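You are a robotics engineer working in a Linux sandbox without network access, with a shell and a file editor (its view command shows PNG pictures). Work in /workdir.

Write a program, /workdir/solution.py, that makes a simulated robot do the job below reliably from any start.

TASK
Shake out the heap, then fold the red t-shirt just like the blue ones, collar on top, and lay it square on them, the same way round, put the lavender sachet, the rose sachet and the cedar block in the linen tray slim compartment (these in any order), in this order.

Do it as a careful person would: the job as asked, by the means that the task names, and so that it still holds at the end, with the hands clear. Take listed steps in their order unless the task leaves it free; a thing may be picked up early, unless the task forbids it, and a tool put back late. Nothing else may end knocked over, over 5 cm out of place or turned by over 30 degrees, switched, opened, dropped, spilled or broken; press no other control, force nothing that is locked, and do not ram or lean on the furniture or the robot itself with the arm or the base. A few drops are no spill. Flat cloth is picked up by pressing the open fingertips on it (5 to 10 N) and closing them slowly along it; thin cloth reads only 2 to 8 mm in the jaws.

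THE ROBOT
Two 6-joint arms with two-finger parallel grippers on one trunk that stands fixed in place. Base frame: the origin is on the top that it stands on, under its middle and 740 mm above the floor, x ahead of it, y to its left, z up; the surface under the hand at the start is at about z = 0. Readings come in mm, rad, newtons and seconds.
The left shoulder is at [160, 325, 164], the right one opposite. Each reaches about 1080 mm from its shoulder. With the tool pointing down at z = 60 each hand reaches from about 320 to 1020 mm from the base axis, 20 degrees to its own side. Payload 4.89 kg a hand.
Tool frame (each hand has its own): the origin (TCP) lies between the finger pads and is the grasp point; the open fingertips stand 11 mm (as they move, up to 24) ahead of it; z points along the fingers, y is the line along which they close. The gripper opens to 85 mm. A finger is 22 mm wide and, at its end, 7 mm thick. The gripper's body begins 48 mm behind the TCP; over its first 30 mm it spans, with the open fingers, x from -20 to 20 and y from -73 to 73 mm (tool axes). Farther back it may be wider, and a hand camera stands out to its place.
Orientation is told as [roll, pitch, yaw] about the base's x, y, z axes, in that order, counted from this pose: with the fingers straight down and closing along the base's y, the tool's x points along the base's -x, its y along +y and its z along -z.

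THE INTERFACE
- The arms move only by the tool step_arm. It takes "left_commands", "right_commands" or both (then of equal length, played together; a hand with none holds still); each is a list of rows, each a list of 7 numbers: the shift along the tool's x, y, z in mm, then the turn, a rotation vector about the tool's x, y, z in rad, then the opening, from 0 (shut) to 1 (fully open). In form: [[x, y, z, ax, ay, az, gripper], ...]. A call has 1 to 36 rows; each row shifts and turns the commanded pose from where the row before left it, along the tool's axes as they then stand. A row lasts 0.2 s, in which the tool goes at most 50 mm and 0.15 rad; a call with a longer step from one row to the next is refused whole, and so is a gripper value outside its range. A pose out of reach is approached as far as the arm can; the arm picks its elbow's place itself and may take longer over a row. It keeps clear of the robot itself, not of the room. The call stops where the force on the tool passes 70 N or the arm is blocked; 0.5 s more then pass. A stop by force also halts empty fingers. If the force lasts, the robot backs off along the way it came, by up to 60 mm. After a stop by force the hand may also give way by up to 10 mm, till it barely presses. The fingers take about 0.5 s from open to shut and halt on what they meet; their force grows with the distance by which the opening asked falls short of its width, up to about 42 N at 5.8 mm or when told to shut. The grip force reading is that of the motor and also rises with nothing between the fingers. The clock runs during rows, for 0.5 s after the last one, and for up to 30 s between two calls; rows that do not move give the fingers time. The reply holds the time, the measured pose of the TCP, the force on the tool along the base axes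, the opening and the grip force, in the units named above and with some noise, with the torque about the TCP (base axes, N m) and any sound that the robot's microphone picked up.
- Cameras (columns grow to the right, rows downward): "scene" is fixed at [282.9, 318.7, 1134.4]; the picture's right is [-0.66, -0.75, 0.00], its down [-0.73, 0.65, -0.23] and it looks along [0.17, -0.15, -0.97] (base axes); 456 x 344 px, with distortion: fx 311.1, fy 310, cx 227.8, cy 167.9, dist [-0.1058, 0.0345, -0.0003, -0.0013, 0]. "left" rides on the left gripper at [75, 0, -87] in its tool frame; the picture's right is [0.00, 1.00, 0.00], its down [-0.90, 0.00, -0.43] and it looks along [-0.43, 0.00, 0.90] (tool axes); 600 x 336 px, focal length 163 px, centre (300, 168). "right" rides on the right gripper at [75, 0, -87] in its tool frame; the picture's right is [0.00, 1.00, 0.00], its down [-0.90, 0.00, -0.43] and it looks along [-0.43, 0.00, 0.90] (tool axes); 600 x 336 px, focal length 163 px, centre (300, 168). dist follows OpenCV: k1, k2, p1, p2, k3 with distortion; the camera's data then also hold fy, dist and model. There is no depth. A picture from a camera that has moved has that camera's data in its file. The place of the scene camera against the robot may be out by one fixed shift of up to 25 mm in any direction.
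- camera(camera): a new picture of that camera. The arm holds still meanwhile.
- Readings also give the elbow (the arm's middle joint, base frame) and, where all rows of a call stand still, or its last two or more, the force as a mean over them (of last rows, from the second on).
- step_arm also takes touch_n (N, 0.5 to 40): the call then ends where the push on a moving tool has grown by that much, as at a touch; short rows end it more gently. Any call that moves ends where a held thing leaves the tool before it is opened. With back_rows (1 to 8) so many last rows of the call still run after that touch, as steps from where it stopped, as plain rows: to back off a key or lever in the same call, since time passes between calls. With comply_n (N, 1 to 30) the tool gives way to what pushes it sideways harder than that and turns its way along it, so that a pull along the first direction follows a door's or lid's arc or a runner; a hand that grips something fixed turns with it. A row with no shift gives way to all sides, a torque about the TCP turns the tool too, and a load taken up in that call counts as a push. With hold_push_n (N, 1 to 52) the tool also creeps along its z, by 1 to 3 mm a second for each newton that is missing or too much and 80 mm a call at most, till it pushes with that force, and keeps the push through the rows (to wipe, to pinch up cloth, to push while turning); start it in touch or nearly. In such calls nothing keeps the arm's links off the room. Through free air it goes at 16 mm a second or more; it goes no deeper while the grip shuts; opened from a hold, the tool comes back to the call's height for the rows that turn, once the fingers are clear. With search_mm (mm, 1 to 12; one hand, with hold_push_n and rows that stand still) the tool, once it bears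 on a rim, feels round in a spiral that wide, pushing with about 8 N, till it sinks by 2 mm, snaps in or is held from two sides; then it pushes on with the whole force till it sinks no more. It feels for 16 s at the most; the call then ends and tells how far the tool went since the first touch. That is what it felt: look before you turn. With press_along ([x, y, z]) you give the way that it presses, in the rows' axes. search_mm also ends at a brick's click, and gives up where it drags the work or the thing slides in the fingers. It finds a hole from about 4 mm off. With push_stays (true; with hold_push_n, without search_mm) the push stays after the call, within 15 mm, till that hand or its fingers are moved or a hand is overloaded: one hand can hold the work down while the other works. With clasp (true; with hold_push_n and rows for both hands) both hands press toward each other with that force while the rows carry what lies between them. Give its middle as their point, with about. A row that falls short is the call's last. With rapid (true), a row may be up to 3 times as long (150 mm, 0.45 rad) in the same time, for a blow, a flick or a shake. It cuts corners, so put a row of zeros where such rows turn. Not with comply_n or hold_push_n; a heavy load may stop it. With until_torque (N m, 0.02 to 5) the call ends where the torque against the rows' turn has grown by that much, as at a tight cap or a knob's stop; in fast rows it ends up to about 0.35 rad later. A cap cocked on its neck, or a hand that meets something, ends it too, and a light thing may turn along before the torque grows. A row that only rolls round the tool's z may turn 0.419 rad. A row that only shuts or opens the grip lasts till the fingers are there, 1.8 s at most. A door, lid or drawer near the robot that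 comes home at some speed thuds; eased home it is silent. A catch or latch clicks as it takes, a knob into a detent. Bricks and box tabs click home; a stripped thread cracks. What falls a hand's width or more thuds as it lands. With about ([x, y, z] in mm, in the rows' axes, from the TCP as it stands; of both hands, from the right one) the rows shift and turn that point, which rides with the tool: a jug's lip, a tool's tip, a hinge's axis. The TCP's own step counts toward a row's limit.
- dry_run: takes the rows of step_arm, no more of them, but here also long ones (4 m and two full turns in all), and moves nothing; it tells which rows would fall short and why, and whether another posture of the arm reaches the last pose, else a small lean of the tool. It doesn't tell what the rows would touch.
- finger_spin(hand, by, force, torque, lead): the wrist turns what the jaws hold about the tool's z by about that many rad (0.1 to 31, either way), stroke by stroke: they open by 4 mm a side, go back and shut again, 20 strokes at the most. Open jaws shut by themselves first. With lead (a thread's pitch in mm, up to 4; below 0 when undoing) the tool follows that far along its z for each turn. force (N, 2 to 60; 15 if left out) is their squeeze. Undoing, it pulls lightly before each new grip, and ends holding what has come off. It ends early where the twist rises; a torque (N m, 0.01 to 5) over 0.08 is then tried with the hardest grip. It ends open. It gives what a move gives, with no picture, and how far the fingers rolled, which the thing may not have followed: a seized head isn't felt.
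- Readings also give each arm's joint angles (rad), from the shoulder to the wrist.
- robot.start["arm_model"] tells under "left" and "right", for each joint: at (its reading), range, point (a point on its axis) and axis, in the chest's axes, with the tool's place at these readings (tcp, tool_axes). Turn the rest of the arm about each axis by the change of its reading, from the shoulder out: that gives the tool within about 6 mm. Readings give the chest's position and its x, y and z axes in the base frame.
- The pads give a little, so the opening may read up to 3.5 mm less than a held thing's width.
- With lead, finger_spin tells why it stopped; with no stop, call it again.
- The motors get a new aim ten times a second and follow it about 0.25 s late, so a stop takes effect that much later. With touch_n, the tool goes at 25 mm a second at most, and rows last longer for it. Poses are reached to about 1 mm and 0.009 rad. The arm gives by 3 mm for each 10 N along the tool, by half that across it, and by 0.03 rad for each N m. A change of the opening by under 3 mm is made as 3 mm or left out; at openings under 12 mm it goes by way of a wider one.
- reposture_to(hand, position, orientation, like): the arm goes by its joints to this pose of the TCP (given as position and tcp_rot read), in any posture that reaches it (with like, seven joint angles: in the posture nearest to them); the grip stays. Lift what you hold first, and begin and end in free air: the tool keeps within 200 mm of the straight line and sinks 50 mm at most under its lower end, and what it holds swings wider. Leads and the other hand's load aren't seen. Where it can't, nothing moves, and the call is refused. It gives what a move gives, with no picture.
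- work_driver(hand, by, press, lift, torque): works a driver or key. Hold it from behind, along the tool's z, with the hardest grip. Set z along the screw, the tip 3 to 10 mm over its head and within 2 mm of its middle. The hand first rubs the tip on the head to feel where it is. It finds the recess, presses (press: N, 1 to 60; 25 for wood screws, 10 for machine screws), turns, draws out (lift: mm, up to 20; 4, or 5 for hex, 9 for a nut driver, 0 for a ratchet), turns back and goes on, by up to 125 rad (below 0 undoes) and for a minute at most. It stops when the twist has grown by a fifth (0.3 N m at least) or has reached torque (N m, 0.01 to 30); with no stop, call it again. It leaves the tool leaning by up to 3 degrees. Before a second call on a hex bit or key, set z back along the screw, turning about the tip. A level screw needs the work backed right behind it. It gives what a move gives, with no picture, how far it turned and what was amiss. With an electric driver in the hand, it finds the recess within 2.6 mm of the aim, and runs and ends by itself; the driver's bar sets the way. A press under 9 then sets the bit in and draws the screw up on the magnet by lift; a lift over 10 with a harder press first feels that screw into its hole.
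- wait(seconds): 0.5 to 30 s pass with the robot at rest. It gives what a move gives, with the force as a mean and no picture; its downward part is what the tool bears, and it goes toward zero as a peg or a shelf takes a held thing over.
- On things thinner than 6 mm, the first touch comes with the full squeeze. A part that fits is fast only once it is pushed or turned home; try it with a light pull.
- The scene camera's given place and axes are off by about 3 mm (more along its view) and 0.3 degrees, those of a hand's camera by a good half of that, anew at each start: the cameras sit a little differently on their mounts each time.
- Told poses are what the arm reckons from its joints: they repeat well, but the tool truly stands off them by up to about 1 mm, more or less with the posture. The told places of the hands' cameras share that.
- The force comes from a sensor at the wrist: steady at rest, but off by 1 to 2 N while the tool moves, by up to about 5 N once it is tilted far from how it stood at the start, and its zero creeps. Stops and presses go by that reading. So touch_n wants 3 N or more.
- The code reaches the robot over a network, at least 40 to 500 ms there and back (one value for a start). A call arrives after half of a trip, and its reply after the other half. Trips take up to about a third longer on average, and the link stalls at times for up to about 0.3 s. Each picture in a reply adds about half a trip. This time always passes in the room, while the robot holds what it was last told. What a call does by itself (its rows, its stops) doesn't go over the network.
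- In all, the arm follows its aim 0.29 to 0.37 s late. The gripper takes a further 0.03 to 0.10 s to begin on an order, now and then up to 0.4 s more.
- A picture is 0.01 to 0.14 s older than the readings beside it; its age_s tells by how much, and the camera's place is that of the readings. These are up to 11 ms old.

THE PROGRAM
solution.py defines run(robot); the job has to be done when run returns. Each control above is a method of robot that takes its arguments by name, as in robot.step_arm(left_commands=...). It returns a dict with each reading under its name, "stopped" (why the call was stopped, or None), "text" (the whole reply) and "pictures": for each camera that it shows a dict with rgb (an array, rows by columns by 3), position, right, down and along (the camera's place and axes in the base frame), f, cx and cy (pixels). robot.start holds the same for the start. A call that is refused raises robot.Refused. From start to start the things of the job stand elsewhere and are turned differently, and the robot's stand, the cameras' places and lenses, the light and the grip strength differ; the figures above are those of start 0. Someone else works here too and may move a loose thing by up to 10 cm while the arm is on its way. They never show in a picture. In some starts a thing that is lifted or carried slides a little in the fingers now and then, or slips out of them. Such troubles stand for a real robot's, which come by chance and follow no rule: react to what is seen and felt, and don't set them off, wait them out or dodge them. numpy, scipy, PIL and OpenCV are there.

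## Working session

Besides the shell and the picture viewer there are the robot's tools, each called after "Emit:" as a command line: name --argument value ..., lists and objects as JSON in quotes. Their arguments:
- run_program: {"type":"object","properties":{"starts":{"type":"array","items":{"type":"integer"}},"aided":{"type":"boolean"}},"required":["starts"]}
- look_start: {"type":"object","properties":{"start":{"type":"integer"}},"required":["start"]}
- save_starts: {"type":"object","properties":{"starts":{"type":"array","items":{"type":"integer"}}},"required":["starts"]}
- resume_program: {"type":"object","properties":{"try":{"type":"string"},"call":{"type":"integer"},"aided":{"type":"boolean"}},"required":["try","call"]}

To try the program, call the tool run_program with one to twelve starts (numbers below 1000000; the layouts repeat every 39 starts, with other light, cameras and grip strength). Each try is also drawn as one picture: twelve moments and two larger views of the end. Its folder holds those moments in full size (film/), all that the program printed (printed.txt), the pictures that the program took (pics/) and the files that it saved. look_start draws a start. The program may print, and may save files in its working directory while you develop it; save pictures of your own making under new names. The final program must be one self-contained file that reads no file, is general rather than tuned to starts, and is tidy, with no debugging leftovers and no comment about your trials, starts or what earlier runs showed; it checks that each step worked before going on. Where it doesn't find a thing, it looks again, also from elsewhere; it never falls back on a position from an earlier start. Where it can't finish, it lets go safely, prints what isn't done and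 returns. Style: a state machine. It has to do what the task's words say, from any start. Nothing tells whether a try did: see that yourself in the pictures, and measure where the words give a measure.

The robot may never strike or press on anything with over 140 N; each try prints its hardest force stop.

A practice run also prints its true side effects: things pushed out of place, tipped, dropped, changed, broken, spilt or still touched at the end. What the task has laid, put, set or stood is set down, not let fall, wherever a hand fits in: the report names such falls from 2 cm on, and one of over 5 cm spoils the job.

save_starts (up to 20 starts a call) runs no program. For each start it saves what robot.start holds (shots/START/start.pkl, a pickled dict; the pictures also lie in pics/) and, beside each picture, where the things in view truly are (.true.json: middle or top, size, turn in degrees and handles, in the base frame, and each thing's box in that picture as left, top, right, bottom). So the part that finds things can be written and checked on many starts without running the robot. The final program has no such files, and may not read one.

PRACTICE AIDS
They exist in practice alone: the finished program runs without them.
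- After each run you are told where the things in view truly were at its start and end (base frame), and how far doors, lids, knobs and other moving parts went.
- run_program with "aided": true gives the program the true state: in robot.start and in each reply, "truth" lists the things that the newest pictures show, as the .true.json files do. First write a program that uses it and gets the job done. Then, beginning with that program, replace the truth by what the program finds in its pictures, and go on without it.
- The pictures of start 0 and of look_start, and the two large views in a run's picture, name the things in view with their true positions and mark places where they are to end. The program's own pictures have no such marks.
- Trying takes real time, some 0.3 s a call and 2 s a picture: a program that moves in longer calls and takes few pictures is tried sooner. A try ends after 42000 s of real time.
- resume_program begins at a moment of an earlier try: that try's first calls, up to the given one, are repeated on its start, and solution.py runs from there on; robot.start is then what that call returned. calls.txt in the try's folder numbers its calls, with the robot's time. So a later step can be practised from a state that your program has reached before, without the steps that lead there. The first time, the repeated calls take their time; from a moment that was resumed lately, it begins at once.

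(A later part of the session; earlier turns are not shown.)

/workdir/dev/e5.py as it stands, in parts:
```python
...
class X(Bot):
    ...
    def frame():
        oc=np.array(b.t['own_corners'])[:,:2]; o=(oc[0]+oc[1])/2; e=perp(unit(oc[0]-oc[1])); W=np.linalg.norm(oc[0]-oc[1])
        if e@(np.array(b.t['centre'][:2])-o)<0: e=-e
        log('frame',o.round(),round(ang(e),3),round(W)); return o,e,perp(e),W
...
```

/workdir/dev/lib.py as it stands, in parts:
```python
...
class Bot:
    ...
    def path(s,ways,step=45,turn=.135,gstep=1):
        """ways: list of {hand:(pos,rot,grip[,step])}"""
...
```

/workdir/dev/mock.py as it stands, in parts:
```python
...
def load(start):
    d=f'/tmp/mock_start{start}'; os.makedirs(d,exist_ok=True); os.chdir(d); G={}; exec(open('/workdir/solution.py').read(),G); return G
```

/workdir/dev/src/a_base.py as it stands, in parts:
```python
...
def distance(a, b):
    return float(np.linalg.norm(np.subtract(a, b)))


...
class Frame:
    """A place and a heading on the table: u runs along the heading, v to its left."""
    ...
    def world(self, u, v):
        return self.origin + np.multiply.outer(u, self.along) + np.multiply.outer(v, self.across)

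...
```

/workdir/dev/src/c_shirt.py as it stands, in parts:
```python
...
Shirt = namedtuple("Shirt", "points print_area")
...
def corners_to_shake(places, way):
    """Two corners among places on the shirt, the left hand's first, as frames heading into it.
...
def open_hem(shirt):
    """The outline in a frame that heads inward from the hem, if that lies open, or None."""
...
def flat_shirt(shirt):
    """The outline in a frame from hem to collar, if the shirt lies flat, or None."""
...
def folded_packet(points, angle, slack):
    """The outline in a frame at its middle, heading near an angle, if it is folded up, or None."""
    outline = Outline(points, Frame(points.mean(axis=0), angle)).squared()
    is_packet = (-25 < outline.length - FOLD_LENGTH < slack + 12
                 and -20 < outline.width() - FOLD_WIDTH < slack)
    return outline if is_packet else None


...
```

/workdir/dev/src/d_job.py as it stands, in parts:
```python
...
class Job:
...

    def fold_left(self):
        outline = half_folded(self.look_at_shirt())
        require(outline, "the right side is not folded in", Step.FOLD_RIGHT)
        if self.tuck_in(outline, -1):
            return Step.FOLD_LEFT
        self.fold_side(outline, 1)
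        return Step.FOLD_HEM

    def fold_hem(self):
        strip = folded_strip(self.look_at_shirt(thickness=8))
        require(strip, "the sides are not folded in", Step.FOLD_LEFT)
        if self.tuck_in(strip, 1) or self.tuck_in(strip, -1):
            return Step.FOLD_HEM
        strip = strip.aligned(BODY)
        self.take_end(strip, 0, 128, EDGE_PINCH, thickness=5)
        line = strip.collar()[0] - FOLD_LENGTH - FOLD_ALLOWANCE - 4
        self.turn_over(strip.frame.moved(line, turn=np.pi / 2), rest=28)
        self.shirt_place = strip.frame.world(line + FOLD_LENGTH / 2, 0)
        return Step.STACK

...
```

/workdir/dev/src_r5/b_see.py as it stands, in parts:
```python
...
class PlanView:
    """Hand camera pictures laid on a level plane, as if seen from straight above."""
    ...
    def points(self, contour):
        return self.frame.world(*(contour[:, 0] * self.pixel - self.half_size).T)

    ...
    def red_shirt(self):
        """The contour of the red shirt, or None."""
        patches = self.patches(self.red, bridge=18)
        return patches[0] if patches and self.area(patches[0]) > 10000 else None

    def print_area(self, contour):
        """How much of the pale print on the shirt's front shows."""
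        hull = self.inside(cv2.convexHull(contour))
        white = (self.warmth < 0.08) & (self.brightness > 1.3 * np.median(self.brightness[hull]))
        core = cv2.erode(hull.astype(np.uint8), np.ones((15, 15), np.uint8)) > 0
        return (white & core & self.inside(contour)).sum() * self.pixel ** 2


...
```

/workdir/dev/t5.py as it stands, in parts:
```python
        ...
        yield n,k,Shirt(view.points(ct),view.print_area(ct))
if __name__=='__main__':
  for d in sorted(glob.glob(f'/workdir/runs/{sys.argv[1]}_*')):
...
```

View /workdir/dev/v.png

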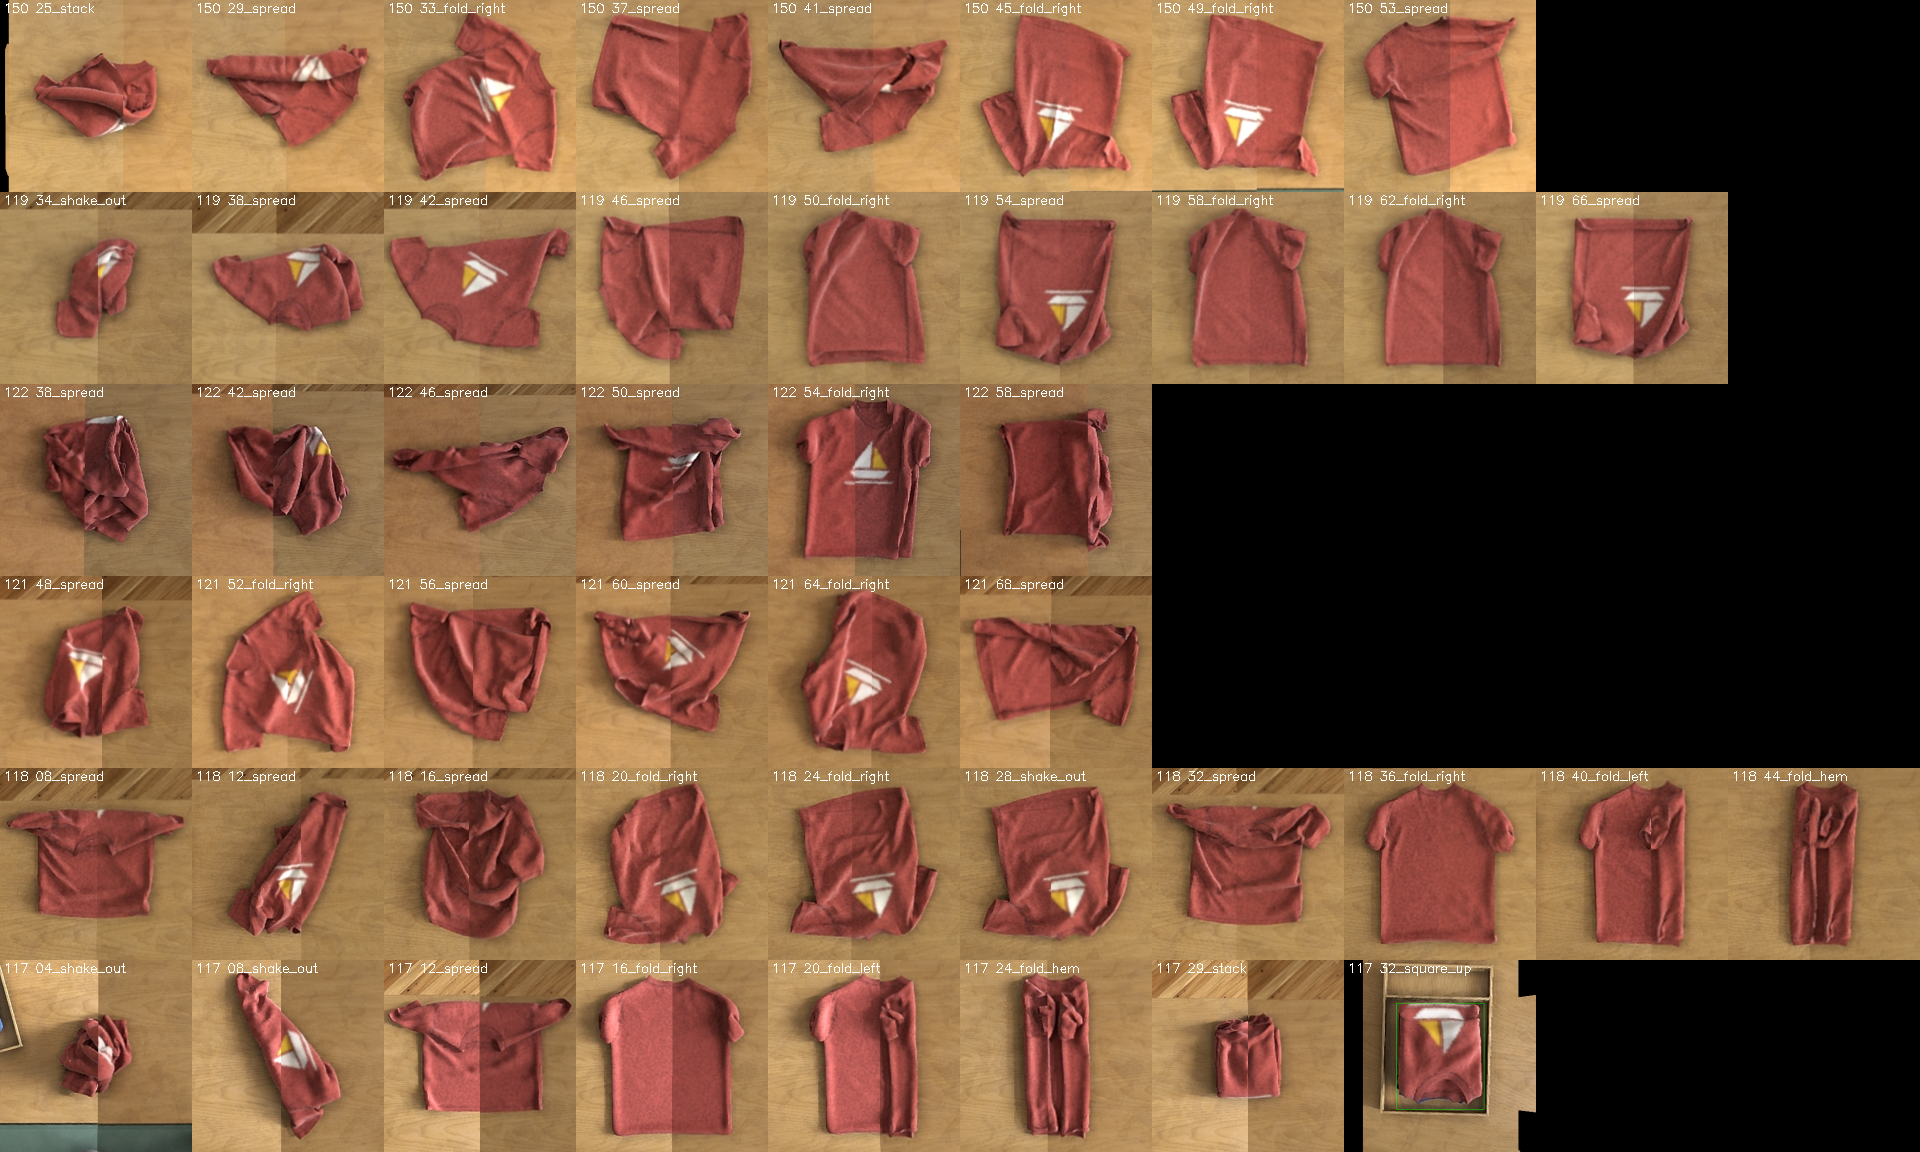

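```bash
cd /workdir; cat > dev/ds.py <<'EOF'
import sys;sys.path.insert(0,'/workdir/dev');from t5 import *
out=[]
for d in sorted(glob.glob('/workdir/runs/01[1-9]_*')+glob.glob('/workdir/runs/02*')):
    for v in sorted(glob.glob(d+'/v*.png'),key=lambda f:int(os.path.basename(f)[1:].split('_')[0])):
        n,k=re.match(r'v(\d+)_(.*)\.png',os.path.basename(v)).groups();n=int(n)
        if k=='square_up':continue
        D=[pickle.load(open(glob.glob(f'{d}/p{i:02d}_*')[0],'rb')) for i in(n-1,n)];ps=[x['pic'] for x in D]
        T=[t for x in D for t in x['truth'] or [] if t['name']=='red t-shirt']
        if not T: continue
        c=np.mean([p['position'][:2] for p in ps],0);view=PlanView(ps,Frame(c),(450,450),6);ct=view.red_shirt()
        out.append(dict(run=d.split('/')[-1],n=n,k=k,pts=view.points(ct),pa=view.print_area(ct),oc=np.array(T[0]['own_corners']),neck=np.array(T[0]['neck']),open=T[0]['lies_open'],file=v))
pickle.dump(out,open('/workdir/dev/ds.pkl','wb'));print(len(out))
EOF
time python3 dev/ds.py; ls runs/015_start150/pics | head -5; ls runs/015_start150/film; grep -n "def lift_and_shake" -B1 -A14 dev/src_r4/d_job.py; grep -n "def displaced" -A8 dev/src_r4/a_base.py dev/src_r3/a_base.py; sed -n '/== shake_out/,/== spread/p' runs/011_start81/log.txt | grep -v '^       '| cut -c1-200
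```

```text
360
000_left.json
000_left.png
000_right.json
000_right.png
000_scene.json
00_0s.png
01_19s.png
02_53s.png
03_78s.png
04_101s.png
05_137s.png
06_164s.png
07_215s.png
08_258s.png
09_310s.png
10_395s.png
11_444s.png
149-
150:    def lift_and_shake(self, points, left, right, pinch, stretch, turn=0.0):
151-        """Take the shirt at two grips, hang it over the lane, draw it taut and shake it."""
152-        turn += nearest_turn(np.pi / 2 - bearing(left.origin - right.origin), 0, 2 * np.pi)
153-        self.take(points, {LEFT: left, RIGHT: right}, pinch, yaw=-turn / 2, splay=0.25)
154-        self.shirt_place = self.lane.world(210, 0)
155-        self.carry(self.arms.displaced([0, 0, 130], 0), *self.arms.abreast(self.lane, HANG))
156-        widest = min(distance(left.origin, right.origin) + stretch, 2 * LANE_HALF_WIDTH)
157-        self.arms.move(*self.arms.abreast(self.lane, HANG, widest), touch_n=3)
158-        require(self.arms.holds_cloth(), "the shirt slipped out of the fingers")
159-        span = distance(self.arms.tip(LEFT), self.arms.tip(RIGHT)) - 15
160-        self.carry(*self.arms.abreast(self.lane, SHAKE, span), step=145, rapid=True)
161-
162-    def lift_by_hem(self, turn=0.0):
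163-        hem = open_hem(self.look_at_shirt())
164-        require(hem, "the hem does not lie open", Step.SHAKE_OUT)
dev/src_r4/a_base.py:331:    def displaced(self, by, opening):
dev/src_r4/a_base.py-332-        """The poses of the pinching hands with the fingertips moved by so much."""
dev/src_r4/a_base.py-333-        tips = {hand: self.tip(hand) + by for hand in self.pinching()}
dev/src_r4/a_base.py-334-        return {hand: upright(hand, tip[:2], tip[2], self.yaw(hand), opening)
dev/src_r4/a_base.py-335-                for hand, tip in tips.items()}
dev/src_r4/a_base.py-336-
dev/src_r4/a_base.py-337-    def let_go(self, stroke=(0.0, 0.0)):
dev/src_r4/a_base.py-338-        """Open low over the cloth, stroke along it and rise."""
dev/src_r4/a_base.py-339-        return self.move(*[self.displaced(np.append(np.multiply(stroke, share), rise), 38.0)
--
dev/src_r3/a_base.py:298:    def displaced(self, hands, by, opening):
dev/src_r3/a_base.py-299-        """The poses with the fingertips moved by so much."""
dev/src_r3/a_base.py-300-        tips = {hand: self.tip(hand) + by for hand in hands}
dev/src_r3/a_base.py-301-        return {hand: upright(hand, tip[:2], tip[2], self.yaw(hand), opening)
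dev/src_r3/a_base.py-302-                for hand, tip in tips.items()}
dev/src_r3/a_base.py-303-
dev/src_r3/a_base.py-304-    def let_go(self, hands=HANDS, stroke=(0.0, 0.0)):
dev/src_r3/a_base.py-305-        """Open low over the cloth, stroke the pinched pleat flat and rise."""
dev/src_r3/a_base.py-306-        return self.move(*[self.displaced(hands, np.append(np.multiply(stroke, share), rise), 38.0)
== shake_out
  t6.4 R19 n12  l[341,382,320] F[0,0,0] w85.2 g0.0 r[340,163,320] F[0,0,0] w85.2 g0.0  
   pic 3 left 
   pic 4 right 
  t9.9 R31 n9  l[199,343,100] F[1,0,0] w44.5 g0.1 r[377,216,100] F[-1,1,2] w43.5 g0.1  
   pic 5 left 
   differs 0.07 seen 1.00
   pic 6 right 
   differs 0.02 seen 1.00
  t12.0 R54 n3  l[199,341,10] F[0,0,0] w44.5 g0.1 r[376,216,8] F[-1,1,2] w43.5 g0.1  
  t20.2 R400 n7 hold_push_n l[198,342,8] F[-2,0,8] w3.5 g24.5 r[373,217,5] F[0,-3,9] w2.5 g9.8  
  t24.5 R555 n16  l[358,-34,473] F[0,0,0] w3.2 g25.0 r[360,-248,472] F[-1,1,0] w2.5 g10.1  
  t31.6 R774 n4 touch_n l[360,112,475] F[0,-2,0] w3.2 g24.3 r[361,-393,477] F[0,3,0] w2.5 g10.1 NOTOK stopped in row 4 (left hand): the force on the tool changed by as much as was asked; the commanded
  t33.4 R828 n5 rapid l[320,104,477] F[0,-1,0] w3.2 g25.0 r[320,-385,476] F[0,1,0] w2.5 g10.4  
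  t37.5 R938 n16  l[759,103,7] F[0,-1,1] w3.2 g24.9 r[759,-386,7] F[0,2,1] w2.5 g10.2  
  t39.5 R987 n6  l[759,103,87] F[0,0,0] w38.5 g0.0 r[759,-386,87] F[0,1,0] w38.5 g0.0  
== spread
real	0m22.018s
user	0m23.143s
sys	0m1.229s
```

```bash
cd /workdir; grep -v '^       ' runs/015_start121/log.txt | sed -n '/FORCED/,/== spread/p' | grep -v "pic " | cut -c1-230 | head -50; echo ------; grep -v '^       ' runs/015_start122/log.txt | sed -n '/== square_up/,/== fold_right/p' | grep -v "pic \|differs" | cut -c1-210 | head -48
```

```text
   FORCED SLIP ('left', 'right')
  t154.8 R4853 n1  l[429,474,281] F[0,-1,0] w30.1 g0.0 r[413,347,276] F[0,0,0] w29.4 g0.0  
  t155.8 R4887 n1  l[429,474,321] F[0,0,0] w30.1 g0.1 r[413,346,309] F[-1,0,0] w29.4 g0.1  right hand out of reach, approached as far as the arm can: row 1 (row 1: joint 3 at its end (1 is at the shoulder); short by 7.0 m
  t157.0 R4891 n1  l[429,474,320] F[0,0,0] w0.0 g22.6 r[413,346,308] F[0,0,0] w0.0 g23.0  
!! setback forced slip
  t158.4 R4895 n1  l[429,474,322] F[0,0,0] w38.1 g0.1 r[413,346,310] F[0,0,0] w38.1 g0.1  
  t159.3 R4898 n1  l[429,474,322] F[0,0,0] w38.1 g0.1 r[413,346,310] F[0,0,0] w38.1 g0.0  
== stack
  t163.0 R4909 n14  l[539,354,289] F[0,0,0] w85.1 g0.1 r[498,-251,291] F[0,0,0] w85.1 g0.1  
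  t165.8 R4919 n9  l[619,-40,240] F[0,0,0] w85.1 g0.2 r[620,-260,240] F[0,0,0] w85.1 g0.1  
  t167.2 R4924 n1  l[620,-39,280] F[0,0,0] w85.1 g0.0 r[620,-259,280] F[-1,0,0] w85.1 g0.1  
  t168.5 R4929 n1  l[620,-39,320] F[0,0,0] w85.1 g0.1 r[621,-260,320] F[0,0,0] w85.1 g0.1  
!! setback the red shirt is not in sight
  t169.9 R4934 n1  l[620,-39,320] F[0,0,0] w85.1 g0.0 r[621,-260,320] F[0,0,0] w85.1 g0.2  
  t170.8 R4937 n1  l[620,-39,320] F[0,0,0] w85.1 g0.1 r[621,-260,320] F[0,0,0] w85.1 g0.0  
== survey
  t174.0 R4945 n12  l[480,300,439] F[0,0,0] w85.1 g0.1 r[409,-100,440] F[0,0,0] w85.1 g0.0  
== shake_out
  t177.7 R4958 n12  l[379,550,320] F[0,-1,0] w85.1 g0.0 r[381,331,322] F[0,0,0] w85.1 g0.0  
  t181.3 R4970 n17  l[382,527,172] F[0,0,0] w46.1 g0.0 r[307,365,164] F[1,0,1] w46.4 g0.1  left hand out of reach, approached as far as the arm can: row 12 (row 12: the arm would meet the other arm; short by 9.0 mm and 0.
!! setback the hands did not get above the shirt
  t182.5 R4973 n1  l[382,527,173] F[0,0,0] w54.7 g0.1 r[307,365,165] F[0,0,1] w55.0 g0.0  
  t183.4 R4975 n1  l[382,527,173] F[0,0,0] w54.7 g0.0 r[306,365,165] F[0,1,0] w55.0 g0.0  
== shake_out
  t186.6 R4984 n12  l[378,548,320] F[0,0,0] w82.9 g0.1 r[379,328,319] F[0,1,0] w83.2 g0.0  
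  t190.2 R4997 n17  l[382,524,164] F[0,0,0] w46.4 g0.1 r[307,363,168] F[0,0,1] w46.4 g0.0  right hand out of reach, approached as far as the arm can: row 12 (row 12: the arm would meet the other arm; short by 6.0 mm and 0
!! setback the hands did not get above the shirt
  t191.4 R5001 n1  l[382,524,165] F[0,0,1] w55.0 g0.1 r[307,363,169] F[0,0,0] w55.7 g0.0  
  t192.3 R5003 n1  l[382,524,165] F[0,0,0] w55.0 g0.1 r[307,363,169] F[0,0,0] w55.7 g0.2  
== shake_out
  t195.6 R5013 n12  l[378,547,320] F[0,0,0] w83.2 g0.1 r[379,328,320] F[0,0,0] w85.1 g0.0  
  t199.5 R5026 n17  l[381,525,161] F[0,0,0] w43.5 g0.0 r[304,365,162] F[0,1,0] w42.9 g0.1  left hand out of reach, approached as far as the arm can: row 13 (row 13: the arm would meet the other arm; short by 9.0 mm and 0.
!! setback the hands did not get above the shirt
  t200.6 R5031 n1  l[381,525,162] F[0,0,1] w52.5 g0.0 r[304,365,163] F[0,0,0] w51.8 g0.1  
  t201.6 R5035 n1  l[381,525,162] F[0,0,1] w52.5 g0.0 r[304,365,163] F[1,0,1] w51.8 g0.0  
== shake_out
  t204.8 R5045 n12  l[377,548,320] F[0,0,0] w85.1 g0.1 r[377,328,320] F[0,0,0] w85.1 g0.0  
  t209.0 R5063 n15  l[297,513,101] F[0,0,0] w30.4 g0.1 r[364,354,100] F[0,0,1] w30.4 g0.0  
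   differs 0.17 seen 1.00
   differs 0.02 seen 1.00
  t210.7 R5114 n3  l[298,515,11] F[0,-1,5] w30.7 g1.0 r[364,355,11] F[0,1,4] w30.4 g0.3  
  t218.3 R5883 n7 hold_push_n l[298,513,10] F[0,-3,7] w7.0 g2.8 r[364,355,6] F[0,1,7] w1.9 g17.4  
  t225.1 R6596 n2  l[299,513,11] F[0,-2,2] w3.5 g3.4  
  t231.0 R6847 n2  l[299,513,11] F[0,-2,2] w3.5 g3.4  
  t235.4 R6968 n18  l[360,-55,471] F[0,-1,0] w1.9 g27.2 r[361,-224,476] F[0,1,0] w1.9 g17.0  
  t236.9 R6997 n5 touch_n l[360,-46,472] F[0,-3,0] w1.9 g27.0 r[361,-233,477] F[0,3,0] w1.9 g17.2 NOTOK stopped in row 1 (left hand): the force on the tool changed by as much as was asked; the commanded pose now lies on the row's 
  t238.7 R7031 n5 rapid l[320,-54,475] F[0,-1,0] w1.9 g28.0 r[320,-226,476] F[0,1,0] w1.9 g17.4  
  t242.8 R7116 n16  l[760,-56,8] F[0,-1,0] w1.9 g27.5 r[759,-226,8] F[0,1,2] w1.9 g17.0  
  t244.8 R7154 n6  l[804,-57,88] F[0,-1,0] w38.1 g0.0 r[804,-226,88] F[0,0,0] w38.1 g0.1  
== spread
------
== square_up
  t180.1 R6112 n14  l[517,345,310] F[1,0,0] w85.2 g0.1 r[501,-251,290] F[0,0,0] w85.2 g0.0  
   folded_packet ang 1.2 o[519,381] tips[[113,23],[112,-49]] sides[[-76,92],[-98,96],[-93,93],[-91,90],[-94,90]] len 227
   overhang [-8,4,7,-3] size 227 192 pile 218 184 turn -0.7
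   collar offset 1
!! setback the fold is not neat
  t181.8 R6120 n1  l[517,345,310] F[1,0,0] w85.2 g0.0 r[502,-251,291] F[0,0,0] w85.2 g0.1  
  t183.1 R6124 n1  l[517,345,310] F[0,0,0] w85.2 g0.0 r[502,-251,291] F[1,0,0] w85.2 g0.1  
== shake_out
  t186.5 R6137 n12  l[516,494,321] F[1,0,0] w85.2 g0.1 r[516,275,322] F[0,0,0] w85.2 g0.0  
  t192.4 R6159 n19  l[441,438,149] F[1,0,0] w30.3 g0.2 r[591,333,148] F[0,0,0] w30.0 g0.1  
  t195.0 R6237 n3  l[442,437,58] F[1,0,3] w30.3 g0.1 r[591,333,59] F[0,0,4] w30.0 g0.3  
  t203.0 R6732 n7 hold_push_n l[443,437,54] F[1,-2,7] w0.0 g17.2 r[591,334,57] F[0,1,7] w2.1 g37.0  
!! setback the pinch did not catch the cloth
  t204.4 R6803 n2 touch_n r[591,335,58] F[-1,0,3] w2.1 g37.2 NOTOK stopped in row 1 (right hand): the force on the tool changed by as much as was asked; the commanded pose now lies on the row's lin
  t205.8 R6863 n1  l[443,437,56] F[0,1,2] w37.5 g0.1 r[591,334,59] F[0,0,3] w37.5 g0.0  
  t207.4 R6908 n2  l[443,437,130] F[0,0,0] w38.1 g0.0 r[590,333,129] F[-1,0,0] w38.1 g0.0  
== shake_out
  t212.2 R6920 n19  l[523,494,319] F[0,0,0] w83.1 g0.1 r[525,275,320] F[0,0,0] w82.8 g0.1  
  t218.2 R6939 n19  l[447,435,148] F[1,0,0] w36.0 g0.0 r[586,337,148] F[0,1,0] w36.0 g0.0  
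  t220.8 R6965 n3  l[447,435,58] F[1,0,2] w36.0 g0.0 r[585,337,59] F[-1,0,4] w36.0 g0.8  
  t224.0 R7098 n7 hold_push_n l[448,434,54] F[2,-2,5] w2.1 g27.6 r[586,337,57] F[-1,0,7] w2.1 g28.2  
  t228.8 R7234 n18  l[361,-55,475] F[1,-1,0] w1.5 g26.5 r[360,-223,474] F[0,2,0] w2.1 g28.1  
  t230.5 R7273 n5 touch_n l[361,-46,474] F[1,-4,0] w1.5 g26.6 r[360,-232,475] F[0,3,-1] w2.1 g28.2 NOTOK stopped in row 1 (left hand): the force on the tool changed by as much as was asked; the commanded pose n
  t232.5 R7313 n5 rapid l[320,-54,477] F[0,-1,0] w1.5 g27.0 r[319,-226,476] F[0,1,0] w2.1 g27.5  
  t236.7 R7404 n16  l[759,-52,8] F[0,-2,1] w1.5 g26.5 r[759,-227,7] F[-1,1,2] w2.1 g27.8  
  t238.9 R7440 n6  l[804,-52,87] F[0,-1,0] w37.5 g0.0 r[804,-228,86] F[0,0,-1] w38.1 g0.1  
== spread
  t242.3 R7449 n12  l[571,-31,340] F[1,0,0] w85.2 g0.2 r[569,-249,339] F[0,1,0] w84.9 g0.1  
   open_hem ang -254.7 o[663,-279] tips[[238,18],[247,-20]] sides[[-123,153],[-124,173],[-149,194]] len 269
  t248.5 R7466 n20  l[538,-298,99] F[0,0,0] w34.5 g0.1 r[756,-250,99] F[0,0,0] w34.5 g0.0  
  t251.1 R7483 n3  l[538,-299,9] F[1,0,1] w34.5 g0.1 r[759,-250,9] F[0,0,1] w34.5 g0.1  
  t255.3 R7586 n7 hold_push_n l[538,-299,1] F[0,1,6] w2.4 g35.5 r[759,-250,4] F[0,1,7] w3.3 g32.7  
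  t257.3 R7626 n17  l[513,-261,177] F[1,0,0] w2.4 g35.7 r[717,-250,165] F[0,0,-1] w3.3 g32.1  right hand out of reach, approached as far as the arm can: row 5 (row 5: the arm would meet the other arm; short by 
!! setback the hands were stopped on their way
  t265.1 R7768 n34  l[810,-38,8] F[0,0,0] w2.4 g35.0 r[809,-243,8] F[-1,0,1] w3.3 g31.8  
  t266.7 R7802 n1  l[810,-38,9] F[0,0,0] w38.4 g0.0 r[809,-243,10] F[0,0,0] w38.1 g0.0  
  t268.3 R7819 n3  l[810,-38,130] F[0,0,0] w38.4 g0.1 r[810,-243,130] F[0,0,-1] w38.1 g0.1  
== spread
  t274.1 R7834 n24  l[570,-31,338] F[1,0,0] w83.1 g0.0 r[570,-250,341] F[0,0,0] w84.9 g0.1  
   open_hem None
!! setback the hem does not lie open
  t276.5 R7842 n1  l[570,-31,338] F[1,0,0] w83.1 g0.2 r[570,-250,341] F[0,0,-1] w84.9 g0.0  
  t277.7 R7844 n1  l[570,-31,338] F[1,0,0] w83.1 g0.0 r[570,-250,341] F[0,0,-1] w84.9 g0.0  
== shake_out
  t282.2 R7854 n17  l[807,-22,101] F[0,0,0] w29.7 g0.0 r[588,-311,101] F[0,0,0] w30.0 g0.1  
  t284.8 R7870 n3  l[808,-23,9] F[0,0,0] w29.7 g0.0 r[587,-311,9] F[0,0,0] w30.0 g0.4  
  t288.4 R7939 n7 hold_push_n l[808,-23,2] F[0,0,6] w2.4 g36.6 r[588,-310,3] F[1,1,7] w2.4 g36.8  
```

```bash
cd /workdir; cat > dev/r1.py <<'EOF'
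import sys;sys.path.insert(0,'/workdir/dev');from t5 import *
DS=pickle.load(open('/workdir/dev/ds.pkl','rb'))
def odd(e):
    s=Shirt(e['pts'],e['pa'])
    if e['run'][:3]=='015' and e['run'][-3:] in('120',): return False
    if e['n']<=6 or e['k'] in('fold_left','fold_hem'): return False
    if e['k']=='stack': return folded_packet(e['pts'],np.pi,28) is None
    if e['k']=='fold_right': return flat_shirt(s) is None
    if e['k']=='spread' and e['n']==8: return False
    return True
def tile(e,px=213):
    im=cv2.imread(e['file']);c=(e['pts'].min(0)+e['pts'].max(0))/2
    P=lambda p:tuple(np.round([208-(p[1]-c[1])/1.25,208-(p[0]-c[0])/1.25]).astype(int).tolist())
    return im,P
if __name__=='__main__':
    T=[]
    E=[e for e in DS if odd(e)];E=[e for i,e in enumerate(E) if not i or np.abs(e['oc']-E[i-1]['oc']).max()>25]
    pickle.dump(E,open('/workdir/dev/odd.pkl','wb'))
    for i,e in enumerate(E):
        im,P=tile(e)
        for k,p in enumerate(e['oc']): cv2.circle(im,P(p),9,(255,80,0) if k<2 else (0,255,0),-1)
        cv2.circle(im,P(e['neck']),9,(0,255,255),-1)
        h=open_hem(Shirt(e['pts'],0))
        if h: cv2.line(im,P(h.frame.world(0,-150)),P(h.frame.world(0,150)),(255,255,255),3)
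        im=cv2.resize(im,(192,192),interpolation=cv2.INTER_AREA);cv2.putText(im,f"{i} {e['run'][9:]}_{e['n']} {e['open']}",(3,12),0,.42,(255,255,255),1);T.append(im)
    T+=[T[0]*0]*(-len(T)%10);cv2.imwrite('/workdir/dev/v.png',np.vstack([np.hstack(T[i:i+10]) for i in range(0,len(T),10)]));print(len(E))
EOF
python3 dev/r1.py
```

```text
59
```

View /workdir/dev/v.png

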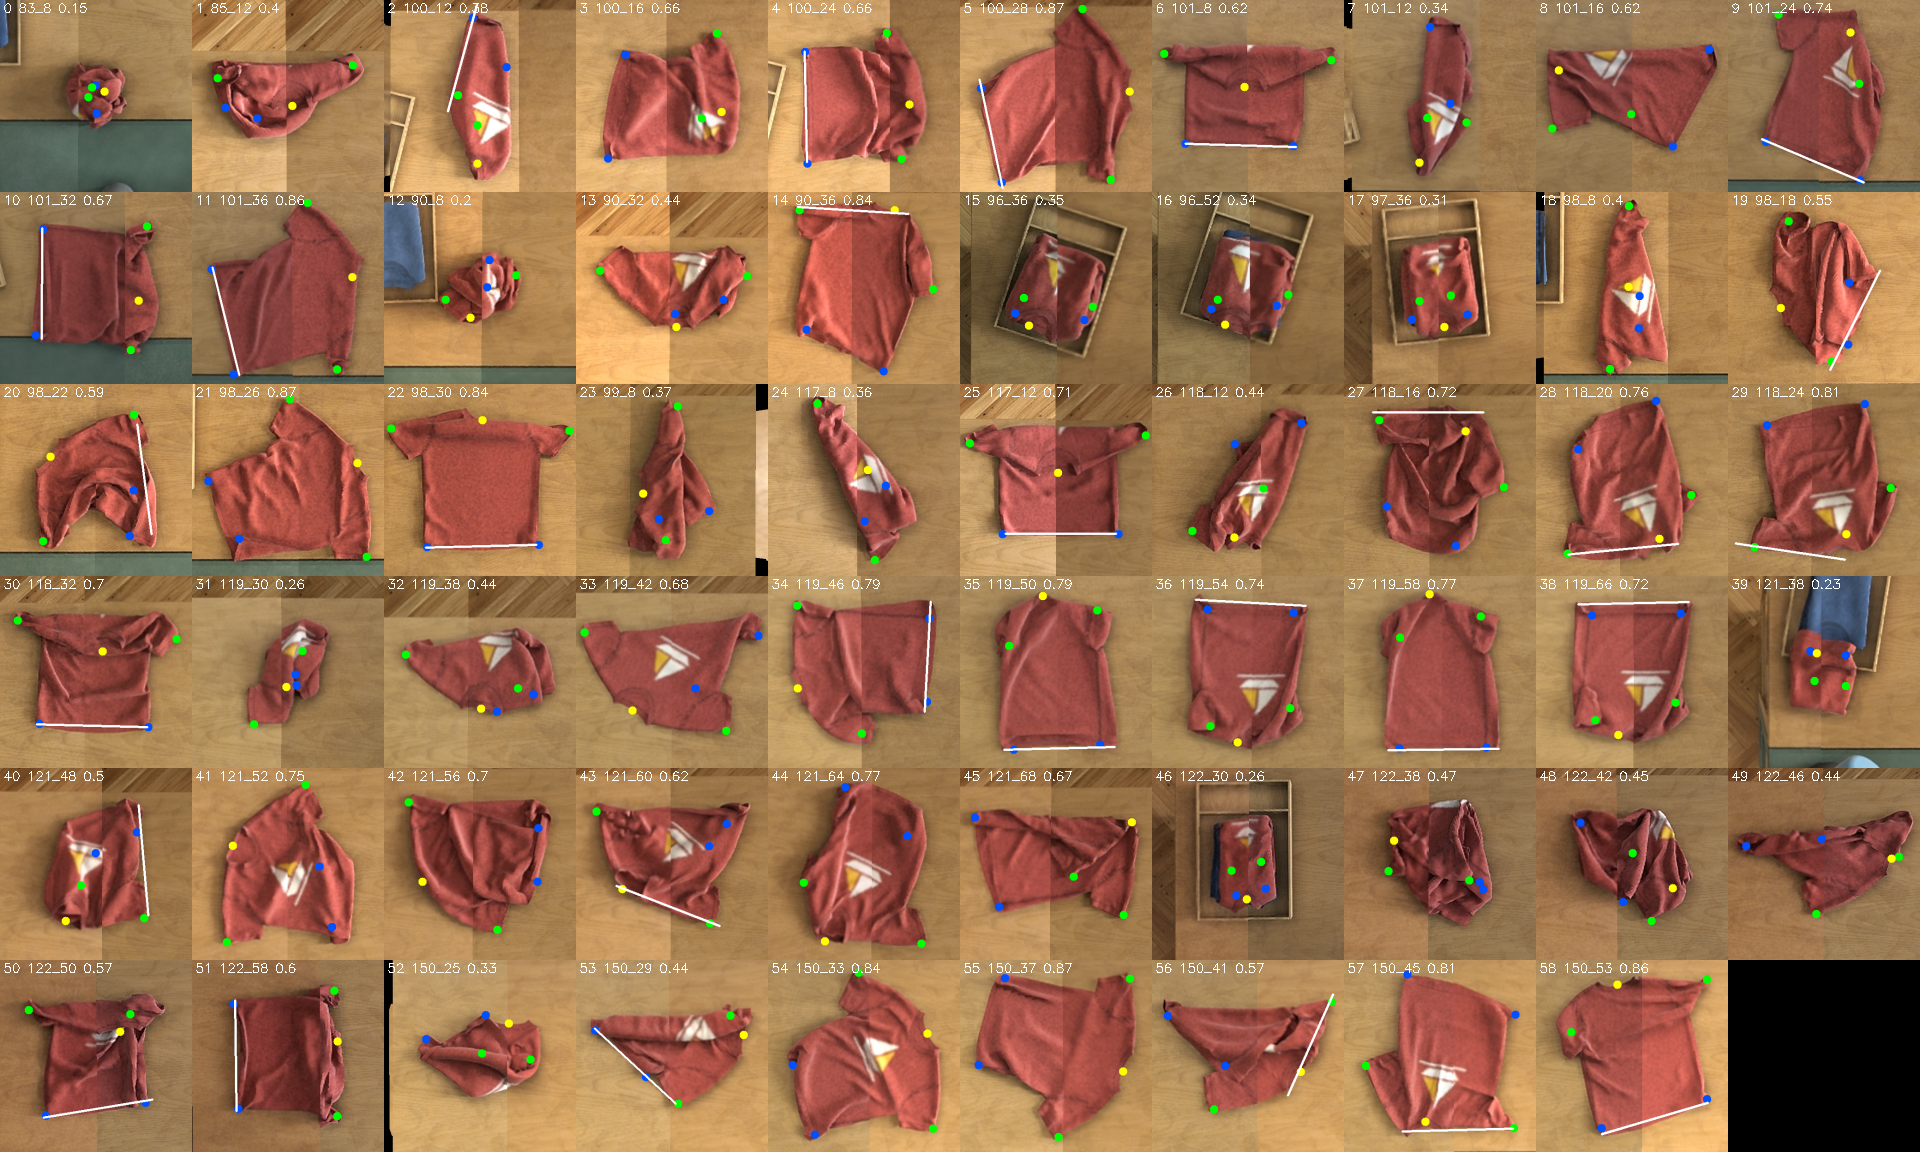

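```bash
cd /workdir; cat > dev/r2.py <<'EOF'
import sys;sys.path.insert(0,'/workdir/dev');from t5 import *
E=pickle.load(open('/workdir/dev/odd.pkl','rb'))
def raster(pts,px=4):
    o=pts.min(0)-120;m=np.zeros(tuple((((pts.max(0)+120-o)/px).astype(int))[::-1]),np.uint8);cv2.fillPoly(m,[np.round((pts-o)/px).astype('i4')],1);return m,o
def feats(pts):
    m,o=raster(pts);ys,xs=np.nonzero(m);cells=np.c_[xs,ys]*4+o;c=cells.mean(0);r=np.linalg.norm(pts-c,axis=1)
    G=np.linalg.norm(pts[:,None]-pts[None],axis=2);idx=[i for i in range(len(pts)) if r[i]>=r[G[i]<60].max()]
    hull=cv2.convexHull(pts.astype('f4'));dep=np.array([cv2.pointPolygonTest(hull,tuple(map(float,p)),True) for p in pts])
    out=[]
    for i in idx:
        if any(G[i,j]<30 for j,_ in out): continue
        d=np.linalg.norm(cells-pts[i],axis=1);A=lambda R:(d<R).sum()*16/(R*R/2)
        out.append((i,(r[i],np.degrees(A(50)),np.degrees(A(100)),np.degrees(A(150)),dep[G[i]<150].max())))
    return out,m.sum()*16
if __name__=='__main__':
  for k,e in enumerate(E):
    F,A=feats(e['pts'])
    if A<55000: continue
    s=f'{k} A{A/1000:.0f}'
    for i,f in F:
        p=e['pts'][i];d=np.linalg.norm(np.vstack([e['oc'],e['neck']])[:,:2]-p,axis=1);l='hhSSn'[d.argmin()] if d.min()<75 else '-'
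        s+=f' | {l} '+' '.join('%d'%x for x in f)
    print(s)
EOF
python3 dev/r2.py
```

```text
1 A60 | h 151 137 130 124 2 | S 196 116 94 85 15 | S 235 134 86 64 21
3 A101 | - 196 148 128 118 3 | h 233 118 101 95 5 | h 196 121 109 104 49 | S 222 118 101 93 51
4 A99 | S 197 117 116 114 23 | h 224 112 99 92 20 | h 210 109 99 96 38 | S 213 121 97 98 52
5 A132 | n 195 149 149 152 21 | S 256 99 77 74 60 | h 262 119 99 93 50 | h 222 115 120 118 17 | S 268 114 100 89 45 | n 212 143 145 145 9
6 A94 | h 195 112 111 107 35 | h 207 119 103 101 37 | S 255 85 55 59 56 | S 267 83 55 55 56
8 A87 | h 189 122 108 103 39 | S 233 121 102 92 64 | n 249 103 96 83 71 | h 248 134 104 89 7
9 A110 | h 258 97 91 90 9 | h 215 109 104 100 33 | S 248 140 116 96 56 | n 233 115 111 111 12 | S 154 158 152 153 13
10 A101 | S 212 123 109 106 26 | h 209 141 117 106 19 | h 220 117 101 96 19 | S 229 99 72 76 34
11 A129 | S 252 88 72 77 60 | h 260 101 93 93 41 | h 232 105 94 93 61 | S 265 102 96 86 64 | n 221 122 125 128 12
13 A59 | n 122 139 144 136 110 | S 215 114 99 83 18 | S 205 134 110 83 92
14 A128 | S 197 141 131 133 32 | h 262 108 94 91 20 | h 228 115 114 111 13 | S 263 86 82 79 43 | n 207 151 159 154 9 | n 221 125 129 128 9
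19 A83 | S 220 149 110 98 11 | n 135 137 147 149 9 | S 213 131 105 100 30 | - 174 153 137 137 30 | - 155 126 127 129 7
20 A87 | h 229 106 83 72 81 | S 228 124 84 72 100 | n 172 136 137 136 9 | n 156 138 143 146 9 | S 215 115 105 92 30
21 A132 | S 266 104 96 87 40 | h 247 113 105 103 24 | h 248 99 97 98 54 | S 255 113 99 88 66 | n 202 131 145 147 13 | n 201 140 149 150 13
22 A127 | h 239 102 104 101 40 | h 238 104 100 98 41 | S 274 110 91 77 64 | S 282 95 73 64 59
25 A106 | h 222 101 97 97 41 | h 213 115 105 102 46 | S 274 89 66 60 66 | S 273 99 62 59 60
26 A65 | S 214 115 104 86 26 | h 235 129 104 81 25
27 A108 | S 181 161 133 132 37 | h 214 162 142 126 33 | - 210 145 131 126 5 | S 238 104 95 86 40 | - 193 144 154 150 15 | n 208 115 124 122 15
28 A115 | S 197 104 104 117 31 | n 210 129 128 126 20 | n 202 129 152 148 19 | S 243 123 102 93 42 | h 248 113 106 100 16
29 A122 | S 200 139 126 129 38 | - 213 161 140 134 16 | - 200 134 151 155 16 | S 261 101 85 74 59 | h 231 109 103 101 33 | h 242 111 103 101 22
30 A105 | h 208 122 111 105 46 | h 221 112 102 100 41 | S 264 82 52 55 62 | S 240 154 112 88 55
32 A61 | h 191 129 120 111 8 | S 229 116 87 73 21
33 A102 | S 227 112 102 91 59 | n 161 142 147 149 12 | S 265 121 97 81 32 | h 279 120 74 60 54
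34 A121 | h 210 117 109 108 65 | S 215 173 136 120 65 | n 195 152 154 154 6 | S 246 95 90 87 26 | h 248 126 107 99 13
35 A119 | h 252 106 94 89 10 | h 243 108 99 94 11 | n 227 132 135 134 8 | S 226 120 106 102 27
36 A111 | S 203 134 120 119 23 | n 209 154 148 145 4 | S 219 119 110 108 12 | h 239 90 89 90 21 | h 241 98 92 90 12
37 A119 | h 251 99 95 91 8 | h 243 107 96 93 10 | n 227 141 138 135 9 | S 223 114 105 103 27
38 A110 | S 198 140 126 122 24 | - 199 170 159 138 24 | n 200 159 153 149 5 | S 220 118 112 108 5 | h 227 102 97 96 2 | h 243 95 88 86 12
40 A76 | S 184 112 99 95 29 | n 181 144 129 117 7 | - 155 146 137 133 9 | - 208 135 99 89 19
41 A114 | h 243 123 94 90 40 | S 248 110 97 86 48 | S 250 115 99 89 41
42 A108 | h 185 128 141 144 34 | S 214 121 109 113 34 | S 244 107 91 86 21 | h 224 149 118 107 9
43 A94 | S 215 123 103 91 38 | S 245 94 81 78 20 | - 247 89 77 72 16
44 A117 | S 251 106 90 80 52 | n 230 131 119 113 8 | h 238 157 129 114 33 | - 217 147 140 130 13
45 A104 | S 236 121 102 89 62 | h 212 120 109 105 35 | h 254 116 100 92 11 | n 236 123 110 102 8
47 A71 | - 193 107 108 104 8 | S 145 123 131 134 20 | n 182 139 119 110 14 | - 170 109 105 107 15
48 A66 | n 177 154 144 119 25 | h 201 116 96 88 24 | - 146 107 103 112 43
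49 A67 | S 167 113 98 93 65 | h 271 107 63 47 53 | - 236 119 84 70 23
50 A88 | h 186 121 112 105 38 | h 210 119 106 97 25 | S 232 72 59 61 51 | - 225 107 85 77 42
51 A92 | S 225 101 87 85 35 | h 212 97 89 88 27 | h 209 113 99 93 22 | S 221 118 84 82 28
53 A67 | S 157 122 105 106 29 | h 251 89 63 58 18 | S 216 98 82 77 21
54 A128 | S 254 110 99 89 51 | h 260 110 94 90 40 | h 218 126 123 122 37 | S 251 108 101 91 59 | n 198 143 146 151 14
55 A132 | S 257 110 97 88 63 | h 234 123 112 106 54 | h 246 134 116 109 29 | S 263 107 94 84 48
56 A86 | n 152 154 149 150 8 | S 201 115 102 91 59 | h 266 81 63 57 34 | S 250 83 73 71 22
57 A124 | S 265 84 67 68 50 | n 230 117 116 117 21 | S 214 121 103 106 65 | h 247 115 100 95 43 | h 226 109 107 107 33
58 A130 | h 237 112 108 105 27 | h 242 134 116 106 23 | S 230 148 136 122 37 | S 272 73 66 70 48
```

```bash
cd /workdir; cat > dev/r3.py <<'EOF'
import sys;sys.path.insert(0,'/workdir/dev');from r2 import *
import itertools
from collections import Counter
D=[]
for k,e in enumerate(E):
    F,A=feats(e['pts'])
    if A<55000: continue
    L=[]
    for i,f in F:
        p=e['pts'][i];d=np.linalg.norm(np.vstack([e['oc'],e['neck']])[:,:2]-p,axis=1);L.append((p,f,'hhSSn'[d.argmin()] if d.min()<75 else '-'))
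    D.append((k,L))
print('possible',sum(sum(l[2]=='S' for l in L)>=2 for k,L in D),'of',len(D))
res=[]
for wd in(0,.1,.2,.4,1):
  for wa in(0,.5,1,2):
    for wp in(0,.5,1,2):
      for wr in (0,.5):
        c=Counter();o=[]
        for k,L in D:
            a,b=max(itertools.combinations(L,2),key=lambda q:(distance(q[0][0],q[1][0])>200,wd*distance(q[0][0],q[1][0])+sum(-wa*x[1][3]+wp*x[1][4]+wr*x[1][0] for x in q)))
            t=''.join(sorted(a[2]+b[2]));c[t]+=1
            if t!='SS':o.append(f'{k}{t}')
        res.append((c['SS'],wd,wa,wp,wr,dict(c),' '.join(o)))
for r in sorted(res,key=lambda r:-r[0])[:10]:print(r)
print([r for r in res if r[1:5]==(1,0,0,0)])
# current rule
for way in(0,1):
    c=Counter()
    for k,L in D:
        e=E[k];lab=lambda p:(lambda d:'hhSSn'[d.argmin()] if d.min()<75 else '-')(np.linalg.norm(np.vstack([e['oc'],e['neck']])[:,:2]-p,axis=1))
        c[''.join(sorted(lab(f.origin) for f in corners_to_shake(e['pts'],way)))]+=1
    print(way,c)
EOF
python3 dev/r3.py
```

```text
possible 32 of 45
(22, 0.1, 0, 2, 0, {'SS': 22, 'Sh': 16, 'Sn': 2, '-h': 1, '-S': 3, '-n': 1}, '3Sh 4Sh 8Sn 9Sh 13Sn 20Sh 21Sh 26Sh 32Sh 33Sh 34Sh 35Sh 36Sh 37Sh 38-h 40-S 44Sh 45Sh 47-S 48-n 49Sh 50-S 56Sh')
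(20, 0.1, 0, 1, 0, {'SS': 20, 'Sh': 19, 'Sn': 2, '-h': 1, '-S': 2, '-n': 1}, '3Sh 4Sh 8Sn 9Sh 10Sh 13Sn 20Sh 26Sh 27Sh 32Sh 33Sh 34Sh 35Sh 36Sh 37Sh 38-h 40-S 44Sh 45Sh 47-S 48-n 49Sh 50Sh 51Sh 56Sh')
(20, 0.1, 0.5, 2, 0, {'SS': 20, 'Sh': 19, 'Sn': 2, '-S': 3, '-h': 1}, '3Sh 4Sh 8Sn 9Sh 13Sn 14Sh 20Sh 21Sh 26Sh 32Sh 33Sh 34Sh 35Sh 36Sh 37Sh 38Sh 40-S 44Sh 45Sh 47-S 48-h 49Sh 50-S 53Sh 56Sh')
(20, 0.2, 0, 2, 0, {'SS': 20, 'Sh': 19, 'Sn': 2, '-h': 1, '-S': 2, '-n': 1}, '3Sh 4Sh 8Sn 9Sh 10Sh 13Sn 20Sh 26Sh 27Sh 32Sh 33Sh 34Sh 35Sh 36Sh 37Sh 38-h 40-S 44Sh 45Sh 47-S 48-n 49Sh 50Sh 51Sh 56Sh')
(19, 0.1, 0, 2, 0.5, {'SS': 19, 'Sh': 19, 'Sn': 2, '-h': 2, '-S': 2, '-n': 1}, '3Sh 4Sh 8Sn 9Sh 13Sn 14Sh 20Sh 26Sh 27Sh 28Sh 32Sh 33Sh 34Sh 35Sh 36Sh 37Sh 38-h 40-S 44Sh 45Sh 47-n 48-h 49Sh 50-S 53Sh 56Sh')
(19, 0.1, 1, 2, 0, {'SS': 19, 'Sh': 20, 'Sn': 2, '-S': 2, '--': 1, '-h': 1}, '3Sh 4Sh 8Sn 9Sh 13Sn 14Sh 20Sh 26Sh 27Sh 29Sh 32Sh 33Sh 34Sh 35Sh 36Sh 37Sh 38Sh 40-S 44Sh 45Sh 47-- 48-h 49Sh 50-S 53Sh 56Sh')
(19, 0.2, 0.5, 2, 0, {'SS': 19, 'Sh': 19, 'Sn': 2, '-h': 2, '-S': 2, '-n': 1}, '3Sh 4Sh 8Sn 9Sh 10Sh 13Sn 14Sh 20Sh 26Sh 27Sh 32Sh 33Sh 34Sh 35Sh 36Sh 37Sh 38-h 40-S 44Sh 45Sh 47-n 48-h 49Sh 50-S 53Sh 56Sh')
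(18, 0, 0, 0.5, 0, {'SS': 18, 'Sh': 21, 'Sn': 2, '-S': 3, '-n': 1}, '3Sh 4Sh 5Sh 8Sn 9Sh 11Sh 13Sn 20Sh 21Sh 26Sh 32Sh 33Sh 34Sh 35Sh 36Sh 37Sh 38Sh 40-S 42Sh 44Sh 45Sh 47-S 48-n 49Sh 50-S 55Sh 56Sh')
(18, 0, 0, 1, 0, {'SS': 18, 'Sh': 21, 'Sn': 2, '-S': 3, '-n': 1}, '3Sh 4Sh 5Sh 8Sn 9Sh 11Sh 13Sn 20Sh 21Sh 26Sh 32Sh 33Sh 34Sh 35Sh 36Sh 37Sh 38Sh 40-S 42Sh 44Sh 45Sh 47-S 48-n 49Sh 50-S 55Sh 56Sh')
(18, 0, 0, 2, 0, {'SS': 18, 'Sh': 21, 'Sn': 2, '-S': 3, '-n': 1}, '3Sh 4Sh 5Sh 8Sn 9Sh 11Sh 13Sn 20Sh 21Sh 26Sh 32Sh 33Sh 34Sh 35Sh 36Sh 37Sh 38Sh 40-S 42Sh 44Sh 45Sh 47-S 48-n 49Sh 50-S 55Sh 56Sh')
[(11, 1, 0, 0, 0, {'SS': 11, 'Sh': 29, '-n': 2, 'hn': 1, '-h': 2}, '3Sh 4Sh 5Sh 6Sh 8Sh 9Sh 10Sh 11Sh 14Sh 21Sh 22Sh 26Sh 27Sh 28Sh 29Sh 30Sh 32Sh 34Sh 35Sh 36Sh 37Sh 38Sh 40-n 44Sh 45Sh 47-n 48hn 49-h 50-h 51Sh 53Sh 56Sh 57Sh 58Sh')]
0 Counter({'Sh': 26, 'Sn': 6, '-S': 4, '-h': 3, 'SS': 2, 'hn': 2, 'hh': 1, '--': 1})
1 Counter({'Sh': 11, 'SS': 10, '-S': 7, 'hh': 5, 'hn': 4, 'Sn': 4, '-h': 2, '--': 1, '-n': 1})
```

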